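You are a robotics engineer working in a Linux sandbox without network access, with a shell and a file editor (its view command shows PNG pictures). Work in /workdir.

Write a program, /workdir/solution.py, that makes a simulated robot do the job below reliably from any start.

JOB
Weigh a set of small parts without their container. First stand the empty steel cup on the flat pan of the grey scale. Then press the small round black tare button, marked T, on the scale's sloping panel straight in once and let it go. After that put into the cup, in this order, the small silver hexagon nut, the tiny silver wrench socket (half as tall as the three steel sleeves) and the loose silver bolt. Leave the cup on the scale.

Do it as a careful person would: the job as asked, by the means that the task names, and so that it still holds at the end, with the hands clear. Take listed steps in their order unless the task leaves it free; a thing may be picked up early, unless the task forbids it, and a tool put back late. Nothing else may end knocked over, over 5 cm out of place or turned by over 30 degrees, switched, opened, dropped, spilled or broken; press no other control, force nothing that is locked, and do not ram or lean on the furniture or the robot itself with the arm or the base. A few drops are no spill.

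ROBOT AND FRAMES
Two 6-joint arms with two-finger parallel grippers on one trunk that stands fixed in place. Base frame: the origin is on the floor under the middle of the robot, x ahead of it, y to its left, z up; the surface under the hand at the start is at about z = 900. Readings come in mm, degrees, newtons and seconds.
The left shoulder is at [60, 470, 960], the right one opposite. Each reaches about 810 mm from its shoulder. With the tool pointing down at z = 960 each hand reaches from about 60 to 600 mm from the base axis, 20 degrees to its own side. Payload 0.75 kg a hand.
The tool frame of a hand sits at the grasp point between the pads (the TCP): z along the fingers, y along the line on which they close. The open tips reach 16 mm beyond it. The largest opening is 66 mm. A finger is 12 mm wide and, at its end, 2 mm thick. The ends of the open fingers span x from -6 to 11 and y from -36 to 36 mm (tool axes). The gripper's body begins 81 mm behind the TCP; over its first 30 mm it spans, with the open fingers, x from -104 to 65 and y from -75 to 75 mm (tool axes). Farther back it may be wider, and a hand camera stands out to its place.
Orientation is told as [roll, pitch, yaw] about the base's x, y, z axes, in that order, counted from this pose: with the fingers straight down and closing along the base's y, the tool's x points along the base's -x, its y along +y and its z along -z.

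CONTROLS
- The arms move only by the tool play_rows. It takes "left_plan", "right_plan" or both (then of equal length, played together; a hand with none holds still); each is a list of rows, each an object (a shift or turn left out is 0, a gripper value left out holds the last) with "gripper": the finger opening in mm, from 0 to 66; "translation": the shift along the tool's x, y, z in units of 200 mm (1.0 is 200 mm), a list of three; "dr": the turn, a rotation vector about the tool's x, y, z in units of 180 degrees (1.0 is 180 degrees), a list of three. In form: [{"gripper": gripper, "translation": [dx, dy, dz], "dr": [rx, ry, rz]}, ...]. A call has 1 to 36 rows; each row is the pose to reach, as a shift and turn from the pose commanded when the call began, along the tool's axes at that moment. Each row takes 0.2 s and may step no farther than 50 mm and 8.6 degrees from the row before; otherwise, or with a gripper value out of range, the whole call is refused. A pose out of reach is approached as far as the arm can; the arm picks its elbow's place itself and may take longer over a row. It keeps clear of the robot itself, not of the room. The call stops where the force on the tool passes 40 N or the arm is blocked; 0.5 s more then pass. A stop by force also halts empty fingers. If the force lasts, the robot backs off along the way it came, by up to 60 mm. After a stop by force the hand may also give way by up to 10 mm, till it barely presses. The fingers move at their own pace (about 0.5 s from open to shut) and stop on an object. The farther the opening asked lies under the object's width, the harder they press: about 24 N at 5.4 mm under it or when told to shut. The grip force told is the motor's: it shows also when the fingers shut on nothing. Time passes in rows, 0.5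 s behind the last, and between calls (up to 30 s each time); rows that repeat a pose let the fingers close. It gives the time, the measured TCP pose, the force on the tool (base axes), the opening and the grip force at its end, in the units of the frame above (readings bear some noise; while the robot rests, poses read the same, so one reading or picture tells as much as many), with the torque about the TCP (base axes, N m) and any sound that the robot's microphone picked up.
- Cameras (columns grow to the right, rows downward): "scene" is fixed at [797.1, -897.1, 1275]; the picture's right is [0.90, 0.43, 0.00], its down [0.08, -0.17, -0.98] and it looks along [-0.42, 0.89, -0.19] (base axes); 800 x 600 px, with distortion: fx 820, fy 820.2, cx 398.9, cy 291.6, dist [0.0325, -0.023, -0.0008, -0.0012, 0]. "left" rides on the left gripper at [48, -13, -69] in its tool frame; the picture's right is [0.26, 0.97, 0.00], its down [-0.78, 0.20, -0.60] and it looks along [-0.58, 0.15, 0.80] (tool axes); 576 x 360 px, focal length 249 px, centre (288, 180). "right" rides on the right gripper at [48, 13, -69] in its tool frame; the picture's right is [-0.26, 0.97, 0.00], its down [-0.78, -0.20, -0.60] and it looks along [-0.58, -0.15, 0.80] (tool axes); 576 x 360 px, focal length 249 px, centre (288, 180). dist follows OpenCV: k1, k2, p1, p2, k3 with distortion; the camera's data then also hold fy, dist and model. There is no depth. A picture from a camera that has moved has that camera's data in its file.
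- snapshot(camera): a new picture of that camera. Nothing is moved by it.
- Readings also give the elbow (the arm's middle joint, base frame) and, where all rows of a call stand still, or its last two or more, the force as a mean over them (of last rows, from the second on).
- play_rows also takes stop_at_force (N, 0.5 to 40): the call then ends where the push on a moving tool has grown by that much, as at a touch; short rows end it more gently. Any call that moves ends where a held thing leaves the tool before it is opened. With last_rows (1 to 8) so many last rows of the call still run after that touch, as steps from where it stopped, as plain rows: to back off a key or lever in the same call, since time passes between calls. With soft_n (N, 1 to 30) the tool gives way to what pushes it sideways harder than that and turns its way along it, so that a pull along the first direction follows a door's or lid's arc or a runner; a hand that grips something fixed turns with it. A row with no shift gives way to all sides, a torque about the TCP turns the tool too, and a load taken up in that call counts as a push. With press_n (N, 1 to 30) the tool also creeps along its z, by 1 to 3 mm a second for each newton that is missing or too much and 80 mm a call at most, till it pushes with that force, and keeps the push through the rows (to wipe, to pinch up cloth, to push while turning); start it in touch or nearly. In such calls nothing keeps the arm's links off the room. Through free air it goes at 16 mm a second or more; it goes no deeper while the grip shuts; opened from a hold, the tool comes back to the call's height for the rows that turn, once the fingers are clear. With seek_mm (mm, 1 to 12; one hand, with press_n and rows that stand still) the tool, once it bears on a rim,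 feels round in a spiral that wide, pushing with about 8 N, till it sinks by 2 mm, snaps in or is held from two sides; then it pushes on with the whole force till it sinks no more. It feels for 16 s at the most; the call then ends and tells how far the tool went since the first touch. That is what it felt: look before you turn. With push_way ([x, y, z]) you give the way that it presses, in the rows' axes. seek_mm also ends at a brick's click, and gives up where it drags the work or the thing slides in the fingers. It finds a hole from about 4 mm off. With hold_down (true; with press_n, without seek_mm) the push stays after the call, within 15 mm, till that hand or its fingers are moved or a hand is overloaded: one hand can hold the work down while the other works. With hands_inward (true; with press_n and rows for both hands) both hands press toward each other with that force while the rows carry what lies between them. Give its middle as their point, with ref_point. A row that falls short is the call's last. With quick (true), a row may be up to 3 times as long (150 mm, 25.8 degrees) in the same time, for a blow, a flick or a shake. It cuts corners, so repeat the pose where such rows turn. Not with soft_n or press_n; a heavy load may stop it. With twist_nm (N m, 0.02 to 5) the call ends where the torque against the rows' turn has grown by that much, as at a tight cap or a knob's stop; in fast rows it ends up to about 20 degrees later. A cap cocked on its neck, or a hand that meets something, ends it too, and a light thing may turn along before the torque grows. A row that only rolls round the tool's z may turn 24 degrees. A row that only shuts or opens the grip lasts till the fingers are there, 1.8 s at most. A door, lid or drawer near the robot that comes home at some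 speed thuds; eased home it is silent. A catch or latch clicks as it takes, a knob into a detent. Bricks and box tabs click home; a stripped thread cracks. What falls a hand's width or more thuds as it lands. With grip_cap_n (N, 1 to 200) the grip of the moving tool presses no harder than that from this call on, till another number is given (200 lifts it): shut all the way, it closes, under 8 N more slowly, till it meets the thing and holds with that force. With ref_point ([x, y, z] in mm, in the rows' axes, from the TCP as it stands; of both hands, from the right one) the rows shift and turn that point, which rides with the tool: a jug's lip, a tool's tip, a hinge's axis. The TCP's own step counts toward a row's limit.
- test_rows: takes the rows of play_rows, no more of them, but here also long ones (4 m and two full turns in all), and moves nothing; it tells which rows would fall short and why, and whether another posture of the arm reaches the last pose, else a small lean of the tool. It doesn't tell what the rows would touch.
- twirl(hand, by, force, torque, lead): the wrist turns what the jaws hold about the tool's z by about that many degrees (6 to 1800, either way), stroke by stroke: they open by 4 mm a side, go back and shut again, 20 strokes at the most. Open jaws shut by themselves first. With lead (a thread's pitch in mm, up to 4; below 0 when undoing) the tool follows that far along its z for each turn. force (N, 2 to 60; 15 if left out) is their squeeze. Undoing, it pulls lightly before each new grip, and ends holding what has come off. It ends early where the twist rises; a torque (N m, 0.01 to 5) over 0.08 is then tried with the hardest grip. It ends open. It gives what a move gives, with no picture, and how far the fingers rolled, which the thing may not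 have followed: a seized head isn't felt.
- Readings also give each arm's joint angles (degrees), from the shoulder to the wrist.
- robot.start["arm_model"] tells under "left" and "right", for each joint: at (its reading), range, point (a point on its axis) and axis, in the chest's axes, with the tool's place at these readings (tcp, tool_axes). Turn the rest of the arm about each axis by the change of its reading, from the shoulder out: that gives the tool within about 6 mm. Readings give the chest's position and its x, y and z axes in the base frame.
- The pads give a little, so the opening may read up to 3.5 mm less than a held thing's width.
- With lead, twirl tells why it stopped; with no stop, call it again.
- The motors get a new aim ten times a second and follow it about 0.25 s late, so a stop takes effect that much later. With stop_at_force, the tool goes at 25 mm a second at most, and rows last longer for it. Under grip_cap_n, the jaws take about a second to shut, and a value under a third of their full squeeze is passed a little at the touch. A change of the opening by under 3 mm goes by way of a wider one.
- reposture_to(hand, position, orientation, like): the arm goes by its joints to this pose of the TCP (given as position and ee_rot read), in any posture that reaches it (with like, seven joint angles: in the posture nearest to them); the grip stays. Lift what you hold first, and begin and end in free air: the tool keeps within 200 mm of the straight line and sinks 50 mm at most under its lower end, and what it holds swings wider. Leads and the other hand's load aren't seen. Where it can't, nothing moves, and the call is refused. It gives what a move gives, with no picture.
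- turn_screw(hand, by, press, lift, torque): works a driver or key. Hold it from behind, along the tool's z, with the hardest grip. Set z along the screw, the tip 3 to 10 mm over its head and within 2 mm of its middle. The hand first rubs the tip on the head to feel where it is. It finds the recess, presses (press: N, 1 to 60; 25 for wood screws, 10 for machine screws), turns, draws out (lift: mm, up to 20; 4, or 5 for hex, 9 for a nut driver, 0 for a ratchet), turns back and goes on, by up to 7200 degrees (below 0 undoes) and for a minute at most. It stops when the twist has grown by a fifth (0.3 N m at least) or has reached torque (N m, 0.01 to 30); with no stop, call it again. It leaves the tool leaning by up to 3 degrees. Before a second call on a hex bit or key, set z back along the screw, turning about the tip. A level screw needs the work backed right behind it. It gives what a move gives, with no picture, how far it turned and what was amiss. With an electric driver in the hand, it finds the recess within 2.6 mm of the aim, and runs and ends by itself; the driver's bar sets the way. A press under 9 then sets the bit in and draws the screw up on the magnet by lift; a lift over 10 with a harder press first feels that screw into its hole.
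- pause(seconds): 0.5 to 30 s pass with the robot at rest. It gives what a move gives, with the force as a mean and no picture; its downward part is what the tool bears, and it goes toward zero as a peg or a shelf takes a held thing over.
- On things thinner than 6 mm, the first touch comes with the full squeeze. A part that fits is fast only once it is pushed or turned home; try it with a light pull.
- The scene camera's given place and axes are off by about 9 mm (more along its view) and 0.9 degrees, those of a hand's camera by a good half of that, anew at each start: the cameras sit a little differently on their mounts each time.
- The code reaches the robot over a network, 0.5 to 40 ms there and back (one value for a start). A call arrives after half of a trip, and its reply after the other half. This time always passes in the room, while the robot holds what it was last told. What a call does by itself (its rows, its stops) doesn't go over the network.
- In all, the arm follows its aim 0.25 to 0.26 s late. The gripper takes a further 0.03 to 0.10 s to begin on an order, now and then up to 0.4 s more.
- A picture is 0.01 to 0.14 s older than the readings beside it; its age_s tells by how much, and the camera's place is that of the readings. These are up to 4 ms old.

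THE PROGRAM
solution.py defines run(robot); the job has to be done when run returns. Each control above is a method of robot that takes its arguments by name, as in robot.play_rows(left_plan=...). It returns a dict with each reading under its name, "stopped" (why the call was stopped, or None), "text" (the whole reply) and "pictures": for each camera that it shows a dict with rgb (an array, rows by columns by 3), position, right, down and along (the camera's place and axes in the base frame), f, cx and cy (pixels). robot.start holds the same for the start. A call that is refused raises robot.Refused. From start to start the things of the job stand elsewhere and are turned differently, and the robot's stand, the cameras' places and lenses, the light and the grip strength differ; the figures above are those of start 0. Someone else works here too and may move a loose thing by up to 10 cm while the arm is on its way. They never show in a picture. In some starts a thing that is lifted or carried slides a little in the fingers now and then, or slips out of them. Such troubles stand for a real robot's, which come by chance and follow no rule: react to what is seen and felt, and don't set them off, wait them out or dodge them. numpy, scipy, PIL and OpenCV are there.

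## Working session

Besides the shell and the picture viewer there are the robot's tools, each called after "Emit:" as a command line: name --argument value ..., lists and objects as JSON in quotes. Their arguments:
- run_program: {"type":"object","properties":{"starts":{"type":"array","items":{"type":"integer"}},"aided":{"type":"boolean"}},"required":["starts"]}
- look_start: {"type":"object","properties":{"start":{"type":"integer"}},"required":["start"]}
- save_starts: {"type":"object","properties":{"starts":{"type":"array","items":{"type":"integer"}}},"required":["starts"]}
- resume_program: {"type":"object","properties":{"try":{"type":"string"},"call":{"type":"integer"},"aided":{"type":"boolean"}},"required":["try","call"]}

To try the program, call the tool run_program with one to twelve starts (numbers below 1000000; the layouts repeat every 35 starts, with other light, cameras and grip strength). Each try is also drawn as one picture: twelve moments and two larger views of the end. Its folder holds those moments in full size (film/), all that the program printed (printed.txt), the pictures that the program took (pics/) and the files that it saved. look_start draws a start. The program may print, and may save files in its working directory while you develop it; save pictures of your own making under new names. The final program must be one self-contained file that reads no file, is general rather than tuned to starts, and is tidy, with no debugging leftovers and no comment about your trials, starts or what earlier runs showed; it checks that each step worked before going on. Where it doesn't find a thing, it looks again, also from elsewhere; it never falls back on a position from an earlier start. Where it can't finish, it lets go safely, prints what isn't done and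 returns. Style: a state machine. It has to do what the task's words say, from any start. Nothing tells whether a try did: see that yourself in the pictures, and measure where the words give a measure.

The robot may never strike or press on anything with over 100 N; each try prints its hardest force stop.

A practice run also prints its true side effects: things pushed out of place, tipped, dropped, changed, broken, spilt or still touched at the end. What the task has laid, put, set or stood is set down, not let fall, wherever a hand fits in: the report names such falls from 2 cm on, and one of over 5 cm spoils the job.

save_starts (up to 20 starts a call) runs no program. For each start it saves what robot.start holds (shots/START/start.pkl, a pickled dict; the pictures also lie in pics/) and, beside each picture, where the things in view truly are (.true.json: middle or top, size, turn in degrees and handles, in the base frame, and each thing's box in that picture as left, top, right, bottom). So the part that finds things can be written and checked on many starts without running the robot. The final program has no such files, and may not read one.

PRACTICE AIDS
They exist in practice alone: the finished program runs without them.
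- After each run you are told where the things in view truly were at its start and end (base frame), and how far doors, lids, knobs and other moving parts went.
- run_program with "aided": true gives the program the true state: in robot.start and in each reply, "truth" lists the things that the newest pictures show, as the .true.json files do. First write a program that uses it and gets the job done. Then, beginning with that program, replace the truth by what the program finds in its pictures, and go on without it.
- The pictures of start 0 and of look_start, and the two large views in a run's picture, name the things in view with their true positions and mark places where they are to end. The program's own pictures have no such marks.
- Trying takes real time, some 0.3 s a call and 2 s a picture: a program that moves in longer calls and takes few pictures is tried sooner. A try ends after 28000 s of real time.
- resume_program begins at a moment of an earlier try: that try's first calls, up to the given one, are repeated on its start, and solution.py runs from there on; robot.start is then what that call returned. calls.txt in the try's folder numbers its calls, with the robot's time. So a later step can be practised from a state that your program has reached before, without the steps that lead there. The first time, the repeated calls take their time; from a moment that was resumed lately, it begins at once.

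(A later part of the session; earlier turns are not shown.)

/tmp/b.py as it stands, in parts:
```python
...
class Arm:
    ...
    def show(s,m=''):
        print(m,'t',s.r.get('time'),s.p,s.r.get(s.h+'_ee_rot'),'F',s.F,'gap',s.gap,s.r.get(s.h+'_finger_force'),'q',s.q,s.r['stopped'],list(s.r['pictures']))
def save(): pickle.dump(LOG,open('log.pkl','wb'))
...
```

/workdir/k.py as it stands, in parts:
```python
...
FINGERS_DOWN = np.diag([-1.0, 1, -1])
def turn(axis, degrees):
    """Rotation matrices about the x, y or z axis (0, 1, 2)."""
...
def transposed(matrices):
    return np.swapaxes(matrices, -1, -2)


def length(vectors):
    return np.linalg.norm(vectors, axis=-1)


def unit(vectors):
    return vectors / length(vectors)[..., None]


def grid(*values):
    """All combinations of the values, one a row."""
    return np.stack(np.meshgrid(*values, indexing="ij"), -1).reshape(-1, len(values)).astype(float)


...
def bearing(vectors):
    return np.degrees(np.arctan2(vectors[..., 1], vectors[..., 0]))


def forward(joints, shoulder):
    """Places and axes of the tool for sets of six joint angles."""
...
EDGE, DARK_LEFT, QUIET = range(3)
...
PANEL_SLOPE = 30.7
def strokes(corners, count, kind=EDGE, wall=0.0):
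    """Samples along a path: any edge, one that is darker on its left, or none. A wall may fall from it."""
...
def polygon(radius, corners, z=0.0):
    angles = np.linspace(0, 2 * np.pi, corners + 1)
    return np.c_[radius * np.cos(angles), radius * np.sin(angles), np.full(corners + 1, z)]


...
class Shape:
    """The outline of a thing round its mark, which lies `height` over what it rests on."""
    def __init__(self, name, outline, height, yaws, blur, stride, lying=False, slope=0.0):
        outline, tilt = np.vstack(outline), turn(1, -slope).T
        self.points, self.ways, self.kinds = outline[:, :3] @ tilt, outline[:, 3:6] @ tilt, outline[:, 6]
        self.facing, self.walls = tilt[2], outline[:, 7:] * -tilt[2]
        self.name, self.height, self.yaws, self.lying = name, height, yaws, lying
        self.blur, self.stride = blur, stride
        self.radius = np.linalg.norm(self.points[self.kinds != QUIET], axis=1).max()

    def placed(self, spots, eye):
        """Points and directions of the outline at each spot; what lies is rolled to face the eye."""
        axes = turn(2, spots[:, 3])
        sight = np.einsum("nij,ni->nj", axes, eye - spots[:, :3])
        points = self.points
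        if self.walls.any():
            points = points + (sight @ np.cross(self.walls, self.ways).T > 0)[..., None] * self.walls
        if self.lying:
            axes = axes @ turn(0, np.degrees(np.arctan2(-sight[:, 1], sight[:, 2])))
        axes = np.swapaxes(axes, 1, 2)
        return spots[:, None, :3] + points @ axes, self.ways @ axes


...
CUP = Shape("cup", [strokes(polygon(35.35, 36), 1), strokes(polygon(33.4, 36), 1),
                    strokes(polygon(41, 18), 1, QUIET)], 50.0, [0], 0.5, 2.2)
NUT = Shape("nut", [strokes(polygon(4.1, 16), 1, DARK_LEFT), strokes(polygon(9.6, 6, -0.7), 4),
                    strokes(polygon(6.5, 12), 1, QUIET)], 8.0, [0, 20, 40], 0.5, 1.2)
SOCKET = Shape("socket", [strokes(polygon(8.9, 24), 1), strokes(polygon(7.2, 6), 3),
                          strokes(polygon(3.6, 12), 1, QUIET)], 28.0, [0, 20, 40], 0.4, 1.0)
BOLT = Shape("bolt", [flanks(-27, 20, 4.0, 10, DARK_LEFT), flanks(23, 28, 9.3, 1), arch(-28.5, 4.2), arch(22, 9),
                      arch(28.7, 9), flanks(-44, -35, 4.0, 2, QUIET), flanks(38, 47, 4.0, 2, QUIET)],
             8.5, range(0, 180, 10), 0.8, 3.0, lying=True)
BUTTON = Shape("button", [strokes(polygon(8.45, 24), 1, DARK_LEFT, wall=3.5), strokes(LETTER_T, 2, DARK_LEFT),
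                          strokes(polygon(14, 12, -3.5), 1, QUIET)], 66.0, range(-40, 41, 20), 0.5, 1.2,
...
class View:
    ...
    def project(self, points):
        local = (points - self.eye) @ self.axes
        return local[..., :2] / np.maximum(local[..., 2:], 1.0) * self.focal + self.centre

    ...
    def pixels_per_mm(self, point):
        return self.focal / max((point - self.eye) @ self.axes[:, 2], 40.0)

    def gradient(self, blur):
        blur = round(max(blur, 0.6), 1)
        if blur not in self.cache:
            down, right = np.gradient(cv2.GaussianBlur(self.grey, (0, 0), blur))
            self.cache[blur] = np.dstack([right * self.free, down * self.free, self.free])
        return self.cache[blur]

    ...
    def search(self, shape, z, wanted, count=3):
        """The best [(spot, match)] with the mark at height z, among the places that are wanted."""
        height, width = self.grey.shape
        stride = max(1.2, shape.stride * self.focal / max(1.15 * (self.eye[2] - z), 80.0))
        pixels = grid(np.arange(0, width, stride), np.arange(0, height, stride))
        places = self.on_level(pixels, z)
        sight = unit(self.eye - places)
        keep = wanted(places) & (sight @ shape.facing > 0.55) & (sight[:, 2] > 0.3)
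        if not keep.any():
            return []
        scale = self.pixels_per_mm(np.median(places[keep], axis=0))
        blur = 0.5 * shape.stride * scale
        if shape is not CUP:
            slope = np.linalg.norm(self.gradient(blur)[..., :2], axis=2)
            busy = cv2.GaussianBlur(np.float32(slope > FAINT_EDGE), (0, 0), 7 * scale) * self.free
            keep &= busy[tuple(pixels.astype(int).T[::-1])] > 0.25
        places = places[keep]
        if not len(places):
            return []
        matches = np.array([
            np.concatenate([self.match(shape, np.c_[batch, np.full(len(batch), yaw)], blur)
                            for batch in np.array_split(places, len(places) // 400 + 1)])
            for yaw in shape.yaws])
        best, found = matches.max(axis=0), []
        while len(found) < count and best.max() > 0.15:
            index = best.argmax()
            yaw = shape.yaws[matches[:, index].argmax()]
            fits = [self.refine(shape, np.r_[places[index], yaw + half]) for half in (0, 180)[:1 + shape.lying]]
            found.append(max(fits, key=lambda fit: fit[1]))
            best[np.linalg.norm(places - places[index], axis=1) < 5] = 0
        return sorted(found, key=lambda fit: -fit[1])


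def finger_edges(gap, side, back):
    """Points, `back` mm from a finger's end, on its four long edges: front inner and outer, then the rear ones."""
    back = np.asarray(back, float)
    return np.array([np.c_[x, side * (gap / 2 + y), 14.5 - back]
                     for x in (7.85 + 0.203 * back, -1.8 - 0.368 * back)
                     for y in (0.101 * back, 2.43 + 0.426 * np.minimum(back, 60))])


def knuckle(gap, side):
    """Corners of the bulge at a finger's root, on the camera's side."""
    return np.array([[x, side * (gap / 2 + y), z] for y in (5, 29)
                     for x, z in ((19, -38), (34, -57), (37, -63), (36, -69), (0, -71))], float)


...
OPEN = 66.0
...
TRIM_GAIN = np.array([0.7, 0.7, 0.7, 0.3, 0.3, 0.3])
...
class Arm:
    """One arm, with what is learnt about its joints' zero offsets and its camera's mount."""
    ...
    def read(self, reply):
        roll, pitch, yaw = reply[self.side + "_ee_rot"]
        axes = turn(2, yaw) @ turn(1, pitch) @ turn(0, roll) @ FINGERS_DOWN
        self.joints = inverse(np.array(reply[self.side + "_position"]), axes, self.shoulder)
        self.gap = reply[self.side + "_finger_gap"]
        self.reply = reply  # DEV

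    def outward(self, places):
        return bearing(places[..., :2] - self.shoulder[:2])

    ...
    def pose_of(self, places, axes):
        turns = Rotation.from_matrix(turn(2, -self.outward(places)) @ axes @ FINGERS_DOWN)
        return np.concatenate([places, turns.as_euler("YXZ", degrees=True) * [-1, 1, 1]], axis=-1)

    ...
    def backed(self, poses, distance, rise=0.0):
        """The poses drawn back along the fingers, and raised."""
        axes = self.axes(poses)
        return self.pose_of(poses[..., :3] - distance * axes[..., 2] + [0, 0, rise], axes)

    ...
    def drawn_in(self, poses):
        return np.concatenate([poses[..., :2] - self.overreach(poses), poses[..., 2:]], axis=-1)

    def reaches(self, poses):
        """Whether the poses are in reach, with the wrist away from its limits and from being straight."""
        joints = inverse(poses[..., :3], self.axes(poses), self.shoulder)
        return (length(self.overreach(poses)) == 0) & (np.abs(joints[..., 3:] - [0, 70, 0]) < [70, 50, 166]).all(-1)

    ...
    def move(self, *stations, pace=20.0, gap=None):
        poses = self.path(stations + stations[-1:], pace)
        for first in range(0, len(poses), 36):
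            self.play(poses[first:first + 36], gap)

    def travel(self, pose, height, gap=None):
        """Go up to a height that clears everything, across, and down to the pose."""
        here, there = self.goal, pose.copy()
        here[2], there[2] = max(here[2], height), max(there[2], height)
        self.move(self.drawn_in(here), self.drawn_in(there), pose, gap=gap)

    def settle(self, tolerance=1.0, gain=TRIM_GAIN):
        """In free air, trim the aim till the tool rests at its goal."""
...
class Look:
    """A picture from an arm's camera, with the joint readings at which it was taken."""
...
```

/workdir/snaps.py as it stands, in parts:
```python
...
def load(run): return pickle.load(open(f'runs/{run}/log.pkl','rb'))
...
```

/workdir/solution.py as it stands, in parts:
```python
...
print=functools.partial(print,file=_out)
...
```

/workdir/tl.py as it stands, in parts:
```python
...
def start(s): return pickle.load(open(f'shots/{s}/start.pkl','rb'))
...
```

View /tmp/a.png

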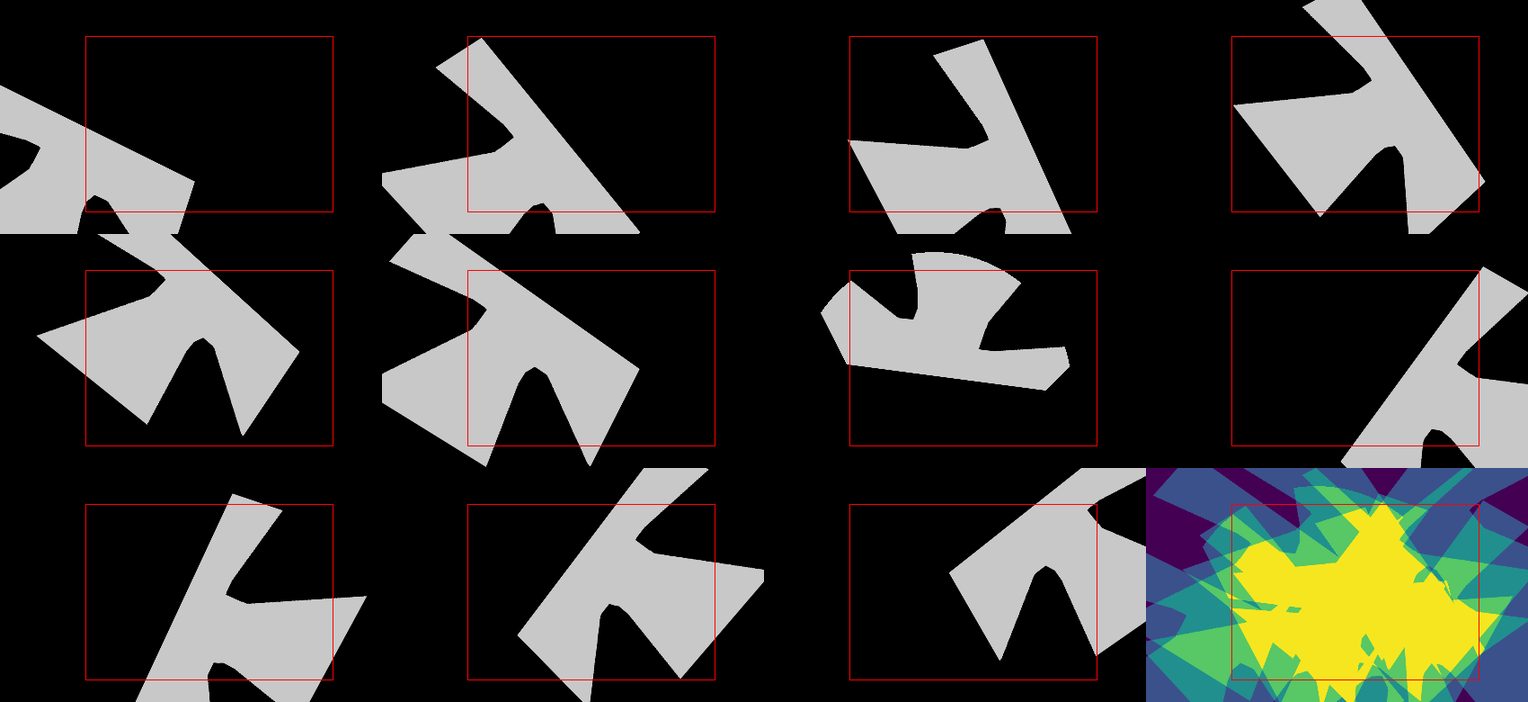

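```bash
cd /workdir && python3 -c "
from tl import *
m=start(0)['arm_model']['left']; print(m['at'],m['range'],m['axis'])"
cat > src/a_head.py <<'E'
"""Weigh a nut, a socket and a bolt in a steel cup that is first tared on the scale."""

from collections import Counter, namedtuple
from enum import Enum, auto

import cv2
import numpy as np
from scipy.optimize import least_squares
from scipy.spatial.transform import Rotation
E
python3 - <<'E'
s=open('/workdir/src/c_vision.py').read()
s=s.replace('''BUTTON = Shape(''','''SLEEVE = Shape("sleeve", [strokes(polygon(17, 24), 1), strokes(polygon(10.5, 18), 1),
                          strokes(polygon(13.7, 12), 1, QUIET)], 55.0, [0], 0.6, 2.0)
BUTTON = Shape(''')
s=s.replace('''        keep = wanted(places) & (sight @ shape.facing > 0.55) & (sight[:, 2] > 0.3)
''','''        cells = tuple(pixels.astype(int).T[::-1])
        keep = wanted(places) & (sight @ shape.facing > 0.55) & (sight[:, 2] > 0.3) & ~self.colourful()[cells]
''').replace("busy[tuple(pixels.astype(int).T[::-1])]","busy[cells]")
s=s.replace('''    def gradient(self''','''    def colourful(self):
        """Where the picture is far from the grey of steel and bench."""
        tint = np.diff(np.log(cv2.blur(self.rgb, (7, 7)) + 20.0), axis=2)
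        return length(tint - np.median(tint[self.free > 0], axis=0)) > 0.45

    def gradient(self''')
s=s.replace("np.swapaxes(axes, 1, 2)","transposed(axes)").replace("np.linalg.norm(self.points[self.kinds != QUIET], axis=1)","length(self.points[self.kinds != QUIET])").replace("np.linalg.norm(self.gradient(blur)[..., :2], axis=2)","length(self.gradient(blur)[..., :2])").replace("np.linalg.norm(places - places[index], axis=1)","length(places - places[index])")
open('/workdir/src/c_vision.py','w').write(s)
E
cat > src/e_world.py <<'E'


# --------------------------------------------------------------------------
# What is where. Each sighting also helps to calibrate the arm that made it.
# --------------------------------------------------------------------------

BENCH_Z, PAN_Z = 900.0, 1005.0

# Rectangles (middle, half size) of the scale, counted from its button: x to its back, y to its left.
SCALE_BODY = np.array([[126.0, 60], [164, 160]])
SCALE_PAN = np.array([[164.0, 60], [110, 148]])
SCALE_COLUMN = np.array([[305.0, 60], [25, 110]])

Sighting = namedtuple("Sighting", "mark arm joints ray")


def outside(points, rectangle):
    """How far each point lies outside a rectangle."""
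    return (np.abs(points[..., :2] - rectangle[0]) - rectangle[1]).max(axis=-1)


class Mark:
    """A thing, for as long as it rests at one spot."""

    def __init__(self, shape, spot):
        self.shape, self.spot = shape, np.array(spot, float)
        self.level = self.spot[2] - shape.height

    def clearance(self, points):
        local = (points - self.spot[:3]) @ turn(2, self.spot[3])
        if self.shape.lying:
            beside = outside(local, [[0, 0], [self.shape.radius, 9]])
        else:
            beside = length(local[..., :2]) - self.shape.radius
        return np.maximum(beside, points[..., 2] - self.level - max(self.shape.height, 18))


class World:
    def __init__(self, arms):
        self.arms, self.sightings = arms, []
        self.marks, self.sleeves = {}, []
        self.scale = None

    def in_scale(self, points):
        return (points - self.scale[:3]) @ turn(2, self.scale[3])

    def from_scale(self, x, y, z):
        return np.r_[(self.scale[:3] + turn(2, self.scale[3]) @ [x, y, 0])[:2], z]

    def scale_clearance(self, points):
        local = self.in_scale(points)
        over = np.maximum(local @ BUTTON.facing, points[..., 2] - PAN_Z)
        return np.minimum(np.maximum(outside(local, SCALE_BODY), over), outside(local, SCALE_COLUMN))

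    def clearance(self, points, but=None):
        """How far each point is from the bench, the scale and all things but the one named."""
        others = self.sleeves + [mark for name, mark in self.marks.items() if name not in (but, "button")]
        return np.min([points[..., 2] - BENCH_Z, self.scale_clearance(points)]
                      + [mark.clearance(points) for mark in others], axis=0)

    def may_rest(self, places, level, eye):
        """Whether a thing on that level could be at each place and be seen there."""
        if self.scale is None:
            return places[:, 0] > 200
        local = self.in_scale(places)
        if level == PAN_Z:
            return outside(local, SCALE_PAN) < 0
        sight = places + (eye - places) * (PAN_Z - 5 - places[:, 2:]) / (eye[2] - places[:, 2:])
        return (local[:, 0] > -160) & (outside(local, SCALE_BODY) > 0) & (self.scale_clearance(sight) > 0)

    def candidates(self, shape, looks, level=BENCH_Z, spread=6.0):
        """[(evidence, [(look, spot, match)])], best first, for the places where the looks agree on the shape."""
        fits = []
        for look in looks:
            view = look.view()
            found = view.search(shape, level + shape.height, lambda places: self.may_rest(places, level, view.eye))
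            fits += [(look, spot, match) for spot, match in found if match > WEAK_MATCH]
        fits.sort(key=lambda fit: -fit[2])
        groups = []
        while fits:
            near = [length(fit[1][:2] - fits[0][1][:2]) < spread for fit in fits]
            best = {fit[0]: fit for fit, close in zip(fits[::-1], near[::-1]) if close}
            group = sorted(best.values(), key=lambda fit: -fit[2])
            groups.append((sum((match - WEAK_MATCH)**2 for _, _, match in group)**0.5, group))
            fits = [fit for fit, close in zip(fits, near) if not close]
        return sorted(groups, key=lambda group: -group[0])

    def identify(self, shape, looks, level=BENCH_Z, spread=6.0):
        """Mark the thing where the looks show it, if they are sure enough."""
        groups = self.candidates(shape, looks, level, spread)
        trace_groups(shape, groups)  # DEV
        if not groups or groups[0][0] < SURE:
            return False
        fits = groups[0][1]
        self.marks[shape.name] = mark = Mark(shape, fits[0][1])
        for look, spot, match in fits:
            if match > FAIR_MATCH:
                self.note(mark, look, spot)
        return True

    def track(self, name, look, radius):
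        """Find a marked thing again within a radius. Gives how far it has shifted, or None."""
        mark = self.marks[name]
        found = look.view().search(mark.shape, mark.spot[2], lambda places: length(places - mark.spot[:3]) < radius)
        trace_fit(mark, look, found)  # DEV
        if not found:
            return None
        spot, match = found[0]
        shift = length(spot[:2] - mark.spot[:2])
        if match < (WEAK_MATCH if shift < 3 else FAIR_MATCH):
            return None
        if shift > 5:
            self.marks[name] = mark = Mark(mark.shape, spot)
        mark.spot[3] = spot[3]
        self.note(mark, look, spot)
        self.adjust()
        return shift

    def note(self, mark, look, spot):
        place, axes = forward(look.joints + look.arm.offsets, look.arm.shoulder)
        ray = unit((spot[:3] - place) @ axes - look.arm.mount[0])
        self.sightings.append(Sighting(mark, look.arm, look.joints, ray))

    def adjust(self):
        """Solve for the joint offsets and the marks' places that best explain all sightings."""
        marks = list(dict.fromkeys(seen.mark for seen in self.sightings))
        if not marks:
            return
        which, arm, joints, rays, shoulders, eyes, doubt = map(np.array, zip(*[
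            (marks.index(seen.mark), self.arms.index(seen.arm), seen.joints, seen.ray, seen.arm.shoulder,
             seen.arm.mount[0], 3.0 if seen.mark.shape.lying else 1.0) for seen in self.sightings]))
        spots = np.array([mark.spot for mark in marks])

        def misses(values):
            offsets, places = values[:12].reshape(2, 6), np.c_[values[12:].reshape(-1, 2), spots[:, 2]]
            place, axes = forward(joints + offsets[arm], shoulders)
            sight = np.einsum("nij,ni->nj", axes, places[which] - place) - eyes
            miss = (unit(sight) - rays) / (doubt * (0.3 / length(sight) + 0.002))[:, None]
            self.misses = length(miss)  # DEV
            softened = miss / (1 + length(miss)[:, None]**2 / 2)**0.3
            return np.r_[softened.ravel(), (offsets / USUAL_OFFSETS).ravel()]

        values = least_squares(misses, np.r_[self.arms[0].offsets, self.arms[1].offsets, spots[:, :2].ravel()]).x
        self.arms[0].offsets, self.arms[1].offsets = values[:6], values[6:12]
        for mark, place in zip(marks, values[12:].reshape(-1, 2)):
            mark.spot[:2] = place
        trace("adjust", values[:6], values[6:12], "n", len(which), "miss", np.percentile(self.misses, [50, 90, 100]), self.misses[-1:])  # DEV

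    def place_scale(self, looks):
        """Turn the scale about its button till the pan's edges fit the looks."""
        button = self.marks["button"].spot
        corners = np.c_[SCALE_PAN[0] + SCALE_PAN[1] * [[1, 1], [-1, 1], [-1, -1], [1, -1]], [PAN_Z - 3 - button[2]] * 4]
        pan = Shape("pan", [strokes(corners, 30)], 0.0, [0], 1.0, 1.0)
        spots = button + grid([0], [0], [0], np.arange(-15, 15, 0.25))
        self.scale = spots[np.argmax(sum(np.maximum(look.view().match(pan, spots, 1.5), 0) for look in looks))]
        trace("scale", self.scale, button)  # DEV

    def map_out(self, looks):
        """Calibrate the arms on the plainest things, then mark everything that the looks show."""
        self.scale = None
        for shape in (CUP, NUT, SOCKET, BUTTON):
            self.identify(shape, looks, spread=60.0)
        self.adjust()
        self.marks, self.sightings = {}, []
        if self.identify(BUTTON, looks):
            self.place_scale(looks)
        for shape in (CUP, NUT, SOCKET, BOLT):
            self.identify(shape, looks)
        groups = self.candidates(SLEEVE, looks)
        trace_groups(SLEEVE, groups)  # DEV
        self.sleeves = [Mark(SLEEVE, fits[0][1]) for evidence, fits in groups if evidence > SURE]
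        self.adjust()


WEAK_MATCH, FAIR_MATCH, SURE = 0.4, 0.55, 0.25
USUAL_OFFSETS = np.array([1.0, 0.6, 0.6, 2.5, 2.5, 2.5])
E
cat > src/f_plan.py <<'E'


# --------------------------------------------------------------------------
# Planning: the hand's poses for taking, setting down and filling the cup.
# --------------------------------------------------------------------------

PAD = np.array([3.0, 0, 11])  # where the fingers pinch, in the tool's frame
FINGERTIP = np.array([3.0, 0, 16])
FAR_LOOK, NEAR_LOOK = 80.0, 36.0
CUP_WALL_SLOPE, CUP_FLOOR = 7.5, 2.0

# Where a thing is pinched (height), how wide it is there, the opening for it, how far the closing line
# may slant, and how high over the cup's floor its middle is let go.
Grip = namedtuple("Grip", "height width opening slant release")
GRIPS = {"cup": Grip(32.0, 1.5, 28.0, 0, 0.0), "nut": Grip(4.0, 17.0, 36.0, 7, 19.0),
         "socket": Grip(16.0, 18.0, 38.0, 0, 25.0), "bolt": Grip(5.5, 10.0, 28.0, 14, 27.0)}

Plan = namedtuple("Plan", "cost arm pose")
Load = namedtuple("Load", "shape middle axes")  # a held thing, in the tool's frame


def hand_points(gap):
    """Points on the fingers, and on the rail, the cameras and the wrist, in the tool's frame."""
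    fingers = np.vstack([finger_edges(gap, side, [-1, 12, 25, 40, 60]).reshape(-1, 3) for side in (-1, 1)])
    body = np.vstack([knuckle(gap, -1), knuckle(gap, 1), grid([-30, 30], [-75, -40, 0, 40, 75], [-81]),
                      grid([40, 70], [-27, 0, 27], [-62]), grid([70], [-27, 27], [-95]),
                      grid([-104, -70], [-21, 21], [-96]), grid([-125], [-21, 21], [-125]),
                      polygon(40, 6, -150), polygon(40, 6, -215)])
    return fingers, body


def carried(points, poses, axes):
    """Points of the tool's frame, in the base frame at each pose."""
    return poses[..., None, :3] + points @ transposed(axes)


def crowding(world, arm, poses, gap, name, level):
    """A cost for how near the hand comes to anything but the named thing and the level under the fingers."""
    fingers, body = (carried(points, poses, arm.axes(poses)) for points in hand_points(gap))
    fingers[..., 2] = np.maximum(fingers[..., 2], level + 12)
    room = np.minimum(world.clearance(fingers, name).min(axis=1), world.clearance(body, name).min(axis=1) - 6)
    return 0.6 * np.maximum(12 - room, 0)**2


def cheapest(world, arm, poses, costs, mark):
    """The plan for the pose that costs least, counting its lean and the room on the way to it."""
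    usable = arm.reaches(poses) & arm.reaches(arm.backed(poses, NEAR_LOOK))
    if not usable.any():
        return Plan(np.inf, arm, None)
    poses, name = poses[usable], mark.shape.name
    costs = costs[usable] + length(poses[:, 3:5])**2 / 50
    for back, gap in ((0, GRIPS[name].opening), (NEAR_LOOK, GRIPS[name].opening), (FAR_LOOK, OPEN)):
        costs = costs + crowding(world, arm, arm.drawn_in(arm.backed(poses, back)), gap, name, mark.level)
    return Plan(costs.min(), arm, poses[costs.argmin()])


def plan_grasp(world, arm, mark, habit=None):
    """The best way for this arm to pinch the thing; one like the pose `habit` is favoured."""
    shape, grip = mark.shape, GRIPS[mark.shape.name]
    step = 180 if shape.lying else 60 if shape is NUT else 15
    slants = [-CUP_WALL_SLOPE, CUP_WALL_SLOPE] if shape is CUP else range(-grip.slant, grip.slant + 1, 7)
    yaw, slant, pitch = grid(mark.spot[3] + np.arange(0, 360, step), slants, range(-54, 55, 3)).T
    axes = turn(2, yaw) @ turn(0, slant) @ turn(1, pitch) @ FINGERS_DOWN
    places = np.r_[mark.spot[:2], mark.level + grip.height] - axes @ PAD
    if shape is CUP:
        places -= 32.0 * np.sign(slant)[:, None] * turn(2, yaw)[..., 1]
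    tips = carried(FINGERTIP + grid([-5, 5], [-grip.width / 2 - 2, grip.width / 2 + 2], [0]), places, axes)
    places[:, 2] += np.maximum(mark.level - 1 - tips[..., 2].min(axis=1), 0)
    poses = arm.pose_of(places, axes)
    steepness = (axes @ unit(arm.mount[0] - [0, 0, NEAR_LOOK]))[:, 2]
    costs = np.abs(slant) * 0.7 + 100 * np.maximum(0.75 - steepness, 0) + 1000 * (steepness < 0.55)
    if habit is not None:
        costs += np.minimum(0.3 * length(poses[:, 3:] - habit[3:]), 10)
    return cheapest(world, arm, poses, costs, mark)


def plan_setting(world, arm, load, taken, marks):
    """The best way to stand the load at one of the marks, level as it was in the pose `taken`."""
    spots = np.array([mark.spot for mark in marks])
    axes = arm.axes(taken)
    axes = turn(2, spots[:, 3] - bearing((axes @ load.axes)[:, 0])) @ axes
    places = spots[:, :3] - axes @ load.middle
    places[:, 2] -= 0 if load.shape.lying else load.shape.height / 2
    poses = arm.pose_of(places, axes)
    return cheapest(world, arm, poses, 0.2 * np.abs(poses[:, 4]) + 0.02 * np.abs(poses[:, 5]), marks[0])


def load_points(load):
    """Points on a held part, in the tool's frame."""
    if load.shape is BOLT:
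        points = np.vstack([polygon(radius, 8, x)[:, [2, 0, 1]] for x, radius in ((-29, 5), (22, 9.8), (29, 9.8))])
    else:
        points = np.vstack([polygon(load.shape.radius, 8, side * load.shape.height / 2) for side in (-1, 1)])
    return load.middle + points @ load.axes.T


def plan_release(world, arm, load):
    """The pose low in the cup that leaves the most room round the fingers and the part."""
    cup, grip = world.marks["cup"], GRIPS[load.shape.name]
    turns = grid(range(-10, 46, 5), range(-30, 31, 10), range(-90, 91, 30))
    poses = np.c_[np.tile(np.r_[cup.spot[:2], cup.level + CUP_FLOOR + grip.release], (len(turns), 1)), turns]
    poses[:, :3] -= arm.axes(poses) @ load.middle
    poses = poses[arm.reaches(poses) & arm.reaches(poses + [8, 0, 55, 0, 0, 0])]
    poses = (poses[:, None] + grid(range(-12, 13, 2), range(-12, 13, 2), *[[0]] * 4)).reshape(-1, 6)
    axes = arm.axes(poses)
    fingers = np.vstack([finger_edges(grip.width + 5, side, range(0, 61, 4))[1::2].reshape(-1, 3) for side in (-1, 1)])
    fingers, part = (carried(points, poses, axes) - cup.spot[:3] for points in (fingers, load_points(load)))
    flare = np.tan(np.radians(CUP_WALL_SLOPE))
    inside = [33.4 + flare * np.minimum(points[..., 2], 0) - length(points[..., :2]) for points in (fingers, part)]
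    room = np.minimum(np.maximum(inside[0], fingers[..., 2]).min(axis=1), inside[1].min(axis=1))
    costs = -np.minimum(room, 5) + 0.02 * length(poses[:, 3:5]) + 0.003 * np.abs(poses[:, 5])
    aside = part.mean(axis=1)[:, 0]
    costs += -0.25 * np.abs(aside) if load.shape.name == "socket" else 0.02 * length(part.mean(axis=1))
    trace("release", poses[costs.argmin()], "room", room[costs.argmin()], "part", part[costs.argmin()].mean(axis=0), (axes[costs.argmin()] @ load.axes)[2])  # DEV
    return poses[costs.argmin()]
E
cat > src/g_job.py <<'E'


# --------------------------------------------------------------------------
# The job, as a state machine.
# --------------------------------------------------------------------------

PARTS = ("nut", "socket", "bolt")
SURVEY = {"right": [(530, -170), (460, -40), (340, 0), (330, -170)],
          "left": [(340, 380), (310, 220), (310, 40), (440, 20), (520, 130), (450, 250)]}


class State(Enum):
    SURVEY = auto()
    SEARCH = auto()
    APPROACH = auto()
    GRASP = auto()
    RELAY = auto()
    STAND_CUP = auto()
    TARE = auto()
    FILL = auto()
    WITHDRAW = auto()
    DONE = auto()


class Job:
    def __init__(self, robot):
        self.left, self.right = Arm(robot, "left"), Arm(robot, "right")
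        self.world = World([self.left, self.right])
        self.arm = self.left
        self.todo = ["cup", *PARTS]
        self.plan = self.load = None

    def run(self):
        state = State.SURVEY
        count = 0
        while state is not State.DONE and count < 40:
            count += 1
            trace("=====", state, self.todo)  # DEV
            state = getattr(self, state.name.lower())()

    @property
    def height(self):
        return 1090.0 if "cup" in self.todo else 1115.0

    def park(self, arm):
        arm.travel(np.r_[arm.shoulder[:2] + [250, 0], 1150, 15, 0, 60 * np.sign(arm.shoulder[1])], self.height)
        arm.grip(OPEN)

    def use(self, arm):
        if arm is not self.arm:
            self.park(self.arm)
            self.arm = arm
        return arm

    def look_down(self, arm, place):
        self.use(arm).travel(np.r_[place, self.height, 30, 0, 160 * np.sign(arm.shoulder[1])], self.height)
        if arm.gap < OPEN - 2:
            arm.grip(OPEN)
        return Look(arm)

    def look_ahead(self, place):
        self.use(self.left).travel(np.r_[place, self.height, 5, 0, 20], self.height)
        return Look(self.left)

    def read_display(self):
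        arm, world = self.use(self.left), self.world
        axes = turn(2, world.scale[3]) @ turn(1, -60) @ FINGERS_DOWN
        arm.travel(arm.pose_of(world.from_scale(44, 60, 1200), axes), self.height)
        arm.grip(OPEN)
        Look(arm)

    def survey(self):
        looks = [self.look_down(arm, place) for arm in (self.right, self.left) for place in SURVEY[arm.side]]
        looks += [self.look_ahead(place) for place in ((430, 130), (290, 60), (290, 260))]
        self.world.map_out(looks)
        return State.APPROACH

    def search(self):
        name = self.todo[0]
        mark = self.world.marks[name]
        last = mark.spot[:2]
        looks = []
        near = last - 30 * unit(last - self.arm.shoulder[:2])
        for place in [near] + sorted(SURVEY[self.arm.side], key=lambda place: length(place - last)):
            looks.append(self.look_down(self.arm, place))
            if self.world.identify(mark.shape, looks):
                return State.APPROACH
        return State.WITHDRAW

    def choose_grasp(self, mark):
        plans = [plan_grasp(self.world, arm, mark) for arm in (self.left, self.right)]
        trace("plans", *[(round(plan.cost, 1), plan.pose) for plan in plans])  # DEV
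        return min(plans, key=lambda plan: plan.cost + 40 * (plan.arm is self.right))

    def approach(self):
        name, world = self.todo[0], self.world
        plan = self.choose_grasp(world.marks[name])
        arm = self.use(plan.arm)
        arm.travel(arm.backed(plan.pose, FAR_LOOK), self.height)
        arm.grip(OPEN)
        for back in (NEAR_LOOK, None):
            shift = world.track(name, Look(arm), 20)
            if shift is None:
                return State.SEARCH
            earlier, plan = plan, plan_grasp(world, arm, world.marks[name], plan.pose)
            if plan.pose is None or length(plan.pose - earlier.pose) > 12:
                return State.APPROACH
            if back:
                arm.grip(GRIPS[name].opening)
                arm.move(arm.backed(plan.pose, back), pace=12)
                arm.settle()
        self.plan = plan
        return State.GRASP

    def grasp(self):
        name, arm = self.todo[0], self.arm
        mark, grip = self.world.marks[name], GRIPS[name]
        arm.move(arm.backed(self.plan.pose, 8), pace=8)
        arm.settle()
        arm.move(self.plan.pose, pace=4)
        arm.grip(0)
        self.taken = pose = arm.pose
        axes = arm.axes(pose)
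        middle = mark.spot[:3] - [0, 0, 0 if mark.shape.lying else mark.shape.height / 2]
        middle = (middle - pose[:3]) @ axes
        trace("middle", middle)  # DEV
        self.load = Load(mark.shape, middle * [1, name == "cup", 1], axes.T @ turn(2, mark.spot[3]))
        arm.move(arm.backed(self.plan.pose, 4, 6), arm.backed(self.plan.pose, NEAR_LOOK, 6), pace=8)
        Look(arm)  # DEV
        if arm.gap < max(grip.width - 6, 0.4):
            arm.grip(grip.opening)
            return State.APPROACH
        if arm is self.right:
            return State.RELAY
        return State.STAND_CUP if name == "cup" else State.FILL

    def set_down(self, marks):
        arm, name = self.arm, self.load.shape.name
        plan = plan_setting(self.world, arm, self.load, self.taken, marks)
        trace("setting", plan.cost, plan.pose)  # DEV
        arm.travel(arm.backed(plan.pose, 25, 8), self.height)
        arm.settle(2.0)
        Look(arm)  # DEV
        arm.move(arm.backed(plan.pose, 0, 8), arm.backed(plan.pose, 0, -3), pace=4)
        Look(arm)  # DEV
        arm.grip(GRIPS[name].opening)
        axes = arm.axes(plan.pose)
        spot = np.r_[(plan.pose[:3] + axes @ self.load.middle)[:2], marks[0].spot[2], bearing((axes @ self.load.axes)[:, 0])]
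        self.world.marks[name], self.load = Mark(self.load.shape, spot), None
        arm.move(arm.backed(plan.pose, NEAR_LOOK), arm.backed(plan.pose, FAR_LOOK), pace=10)
        arm.grip(OPEN)
        return self.world.track(name, Look(arm), 30) is not None

    def relay(self):
        shape = self.load.shape
        places = grid([340, 380, 420], [-10, 30], [BENCH_Z + shape.height])
        self.set_down([Mark(shape, np.r_[place, self.left.outward(place) + half]) for place in places for half in (0, 180)])
        return State.APPROACH

    def stand_cup(self):
        place = self.world.from_scale(*(SCALE_PAN[0] - [40, 0]), PAN_Z + CUP.height)
        if not self.set_down([Mark(CUP, np.r_[place, yaw]) for yaw in range(0, 360, 10)]):
            return State.WITHDRAW
        self.todo.pop(0)
        return State.TARE

    def tare(self):
        arm, world = self.left, self.world
        self.read_display()
        axes = turn(2, world.scale[3]) @ turn(1, -PANEL_SLOPE) @ FINGERS_DOWN

        def before_button(distance):
            return arm.pose_of(world.marks["button"].spot[:3] - axes @ (FINGERTIP + [0, 0, distance]), axes)

        arm.travel(before_button(70), self.height)
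        world.track("button", Look(arm), 20)
        arm.move(before_button(25), pace=12)
        world.track("button", Look(arm), 20)
        arm.grip(0)
        arm.move(before_button(8), pace=5)
        arm.settle()
        arm.move(before_button(-7), pace=3)
        Look(arm)  # DEV
        arm.move(before_button(40), pace=12)
        self.read_display()
        return State.APPROACH

    def fill(self):
        arm, world, name = self.left, self.world, self.todo[0]
        cup = world.marks["cup"]
        over = arm.backed(np.r_[cup.spot[:3], 20, 0, 0], 100)
        arm.travel(over, self.height)
        world.track("cup", Look(arm), 30)
        pose = plan_release(world, arm, self.load)
        arm.move(arm.backed(pose, 0, 55))
        arm.move(arm.backed(pose, 0, 42), pace=5)
        arm.settle()
        arm.move(arm.backed(pose, 0, 18), pace=6)
        arm.settle(0.8, TRIM_GAIN * [1, 1, 0, 0, 0, 0])
        arm.move(pose, pace=4)
        Look(arm)  # DEV
        arm.grip(GRIPS[name].width + 5)
        arm.move(arm.backed(pose, 15, 25), arm.backed(pose, 15, 50), pace=8)
        arm.move(arm.backed(over, -25), gap=OPEN)
        world.marks["cup"] = Mark(CUP, world.marks["cup"].spot)
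        world.track("cup", Look(arm), 30)
        del world.marks[name]
        self.todo.pop(0)
        self.read_display()
        return State.APPROACH if self.todo else State.WITHDRAW

    def withdraw(self):
        self.park(self.arm)
        return State.DONE


def run(robot):
    Job(robot).run()
E
cat > dev/hooks.py <<'E'


import pickle as _pk, traceback as _tb, time as _time
from PIL import Image as _Im, ImageDraw as _Dr
np.set_printoptions(precision=1, suppress=True, linewidth=220)
_out = open('trace.txt', 'w', buffering=1); _LOOKS = []; _CROPS = []; _TR = {}; _STATE = ['']; _N = [0]
def trace(*a):
    if a[0] == '=====': _STATE[0] = a[1].name + ' ' + ' '.join(a[2][:1]); a = a + ('call', _N[0], 'cpu %.0f' % _time.process_time())
    print(*[('%.2f' % x if isinstance(x, float) else x) for x in a], file=_out)
def heard(r):
    _N[0] += 1
    return ' '.join('%s=%s' % (k, v) for k, v in r.items() if 'sound' in k or 'hear' in k or 'micro' in k)
def trace_move(arm, poses, r):
    h = heard(r); trace(' ', _N[0], arm.side[0], len(poses), poses[-1], 'err', arm.pose - poses[-1], 'F', np.array(r[arm.side + '_ft_force']).round(), 'gap', arm.gap, r['stopped'] or '', h)
def trace_look(look, r):
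    _N[0] += 1; look.index = len(_LOOKS); look.tag = _STATE[0]; look.gap = look.arm.gap; look.truth = r.get('truth', []); _LOOKS.append(look); ch = []
    for t in look.truth:
        n = t['name'].split()[-1]
        if n in ('cup', 'nut', 'socket', 'bolt', 'button'):
            v = (t['centre'], t.get('yaw'), t.get('tilt'), t.get('now'))
            if _TR.get(n) != v: ch.append('%s %s y%s t%s %s' % (n, *v[:3], v[3] or ''))
            _TR[n] = v
    trace('  look', look.index, 'TRUE' if ch else '', *ch)
def _crop(look, shape, spot, text, n=130):
    v = look.view(); u = v.project(spot[:3]); s = n / 2 / (shape.radius * 1.5 * v.pixels_per_mm(spot[:3])); A = np.array([[s, 0, n / 2 - s * u[0]], [0, s, n / 2 - s * u[1]]])
    J = cv2.warpAffine(v.rgb, A, (n, n), flags=cv2.INTER_CUBIC)
    for u in v.project(shape.placed(spot[None], v.eye)[0][0])[shape.kinds != QUIET]: cv2.circle(J, tuple(int(x) for x in np.clip((A @ np.r_[u, 1]) * 16, -1e5, 1e5)), 12, (255, 0, 0), -1, cv2.LINE_AA, 4)
    J = _Im.fromarray(J); _Dr.Draw(J).text((2, 1), '%d %s' % (look.index, text), fill=(255, 255, 0)); _CROPS.append(J)
def trace_groups(shape, groups):
    trace('groups', shape.name, *['%.2f %s %s |' % (e, g[0][1], ','.join('%d:%.2f' % (f[0].index, f[2]) for f in g)) for e, g in groups[:4 if shape is SLEEVE else 2]], 'true', _TR.get(shape.name, [''])[0])
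    if groups: _crop(groups[0][1][0][0], shape, groups[0][1][0][1], 'ev %.2f' % groups[0][0])
def trace_fit(mark, look, found):
    trace('fit', mark.shape.name, 'was', mark.spot, *['%s %.2f' % (s - mark.spot, m) for s, m in found[:2]], 'true', _TR.get(mark.shape.name, [''])[0])
    _crop(look, mark.shape, found[0][0] if found else mark.spot, '%.2f' % found[0][1] if found else 'none')
_run = run
def run(robot):
    try: _run(robot)
    except Exception: print(_tb.format_exc()[-600:]); trace(_tb.format_exc())
    finally:
        trace('end cpu', _time.process_time())
        _pk.dump([dict(side=l.arm.side, picture=dict(l.picture, rgb=cv2.imencode('.png', l.picture['rgb'])[1]), joints=l.joints, gap=l.gap, truth=l.truth, tag=l.tag, offsets=l.arm.offsets, mount=l.arm.mount, shoulder=l.arm.shoulder) for l in _LOOKS], open('looks.pkl', 'wb'))
        M = _Im.new('RGB', (130 * 12, 130 * max(1, (len(_CROPS) + 11) // 12)))
        for k, J in enumerate(_CROPS): M.paste(J, (130 * (k % 12), 130 * (k // 12)))
        M.save('fits.png')
E
cat > build.sh <<'E'
#!/bin/bash
cd /workdir
cat src/*.py | grep -v '# DEV$' > k.py
if [ "$1" = final ]; then cp k.py solution.py; else cat src/*.py dev/hooks.py $1 > solution.py; fi
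python3 -m py_compile solution.py && wc -l k.py
E
chmod +x build.sh; ./build.sh; df -h . | tail -1
```

```text
[59.42, 9.74, 0.01, 57.45, 0.1, 113.38, 59.4] [[-175.0, 175.0], [-104.0, 70.0], [0.0, 0.0], [2.0, 178.0], [-175.0, 175.0], [-105.0, 126.0], [-175.0, 175.0]] [[0.0, 0.0, -1.0], [0.8609, 0.5088, 0.0], [0.0, 0.0, 0.0], [0.8609, 0.5088, 0.0], [-0.469, 0.7936, -0.3877], [0.8613, 0.5082, -0.0016], [0.0064, -0.0077, 1.0]]
975 k.py
/dev/vda        252G  1.9G   80G   3% /
```

Emit:
run_program --starts '[2]' --aided true

```text
start 2: the program ran to its end; ended at 321 s after 179 calls; force stops 0; side effects: none; picture: runs/007_start2/film.png
truly, at the start (base frame, mm): steel cup middle [597.0, 164.0, 925.0], turned 111.0 degrees; parts scale pan top [510.0, 400.0, 1005.0], turned -90.0 degrees; parts scale tare button middle [346.0, 340.0, 964.0], slid to -0.0 (shut 0.0, open 2.0); nut middle [287.0, 172.0, 904.0], turned -6.0 degrees; socket middle [268.0, -11.0, 914.0], turned -4.0 degrees; bolt middle [362.0, 17.0, 909.0], turned 2.0 degrees; parts scale middle [490.0, 400.0, 1110.0], turned -90.0 degrees; vee block middle [575.0, -430.0, 944.0], turned -86.0 degrees; vee block middle [560.0, -275.0, 922.0], turned -2.0 degrees; setup block middle [565.0, -675.0, 934.0], turned 2.0 degrees; steel sleeve middle [550.0, -180.0, 927.0], turned -90.0 degrees
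truly, at the end (base frame, mm): steel cup middle [473.0, 393.0, 1030.0], turned 94.0 degrees; parts scale pan top [510.0, 400.0, 1005.0], turned -90.0 degrees; parts scale tare button middle [346.0, 340.0, 964.0], slid to -0.0 (shut 0.0, open 2.0); bolt middle [470.0, 396.0, 1032.0], turned 172.0 degrees; parts scale middle [490.0, 400.0, 1110.0], turned -90.0 degrees; hand brush middle [339.0, 700.0, 939.0], turned 0.0 degrees; vee block middle [575.0, -430.0, 944.0], turned -86.0 degrees; vee block middle [560.0, -275.0, 922.0], turned -2.0 degrees; setup block middle [565.0, -675.0, 934.0], turned 2.0 degrees; wire wheel deburrer plug middle [600.0, 737.0, 985.0], turned 0.0 degrees; steel sleeve middle [550.0, -180.0, 927.0], turned -90.0 degrees
truly, parts that move: parts scale tare button slides from 0 (shut) to 2 (open) mm: -0 at the start, -0 to 2 on the way, -0 at the end; ink pad lid turns from 0 (shut) to 175 (open) degrees: -0 at the start, -0 to -0 on the way, -0 at the end; left bench drawer slides from 0 (shut) to 360 (open) mm: 0 at the start, 0 to 0 on the way, 0 at the end; deburrer power button slides from 0 (shut) to 4 (open) mm: -0 at the start, -0 to -0 on the way, -0 at the end; wire wheel turns from 0 (shut) to 360 (open) degrees: 0 at the start, 0 to 0 on the way, 0 at the end
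```

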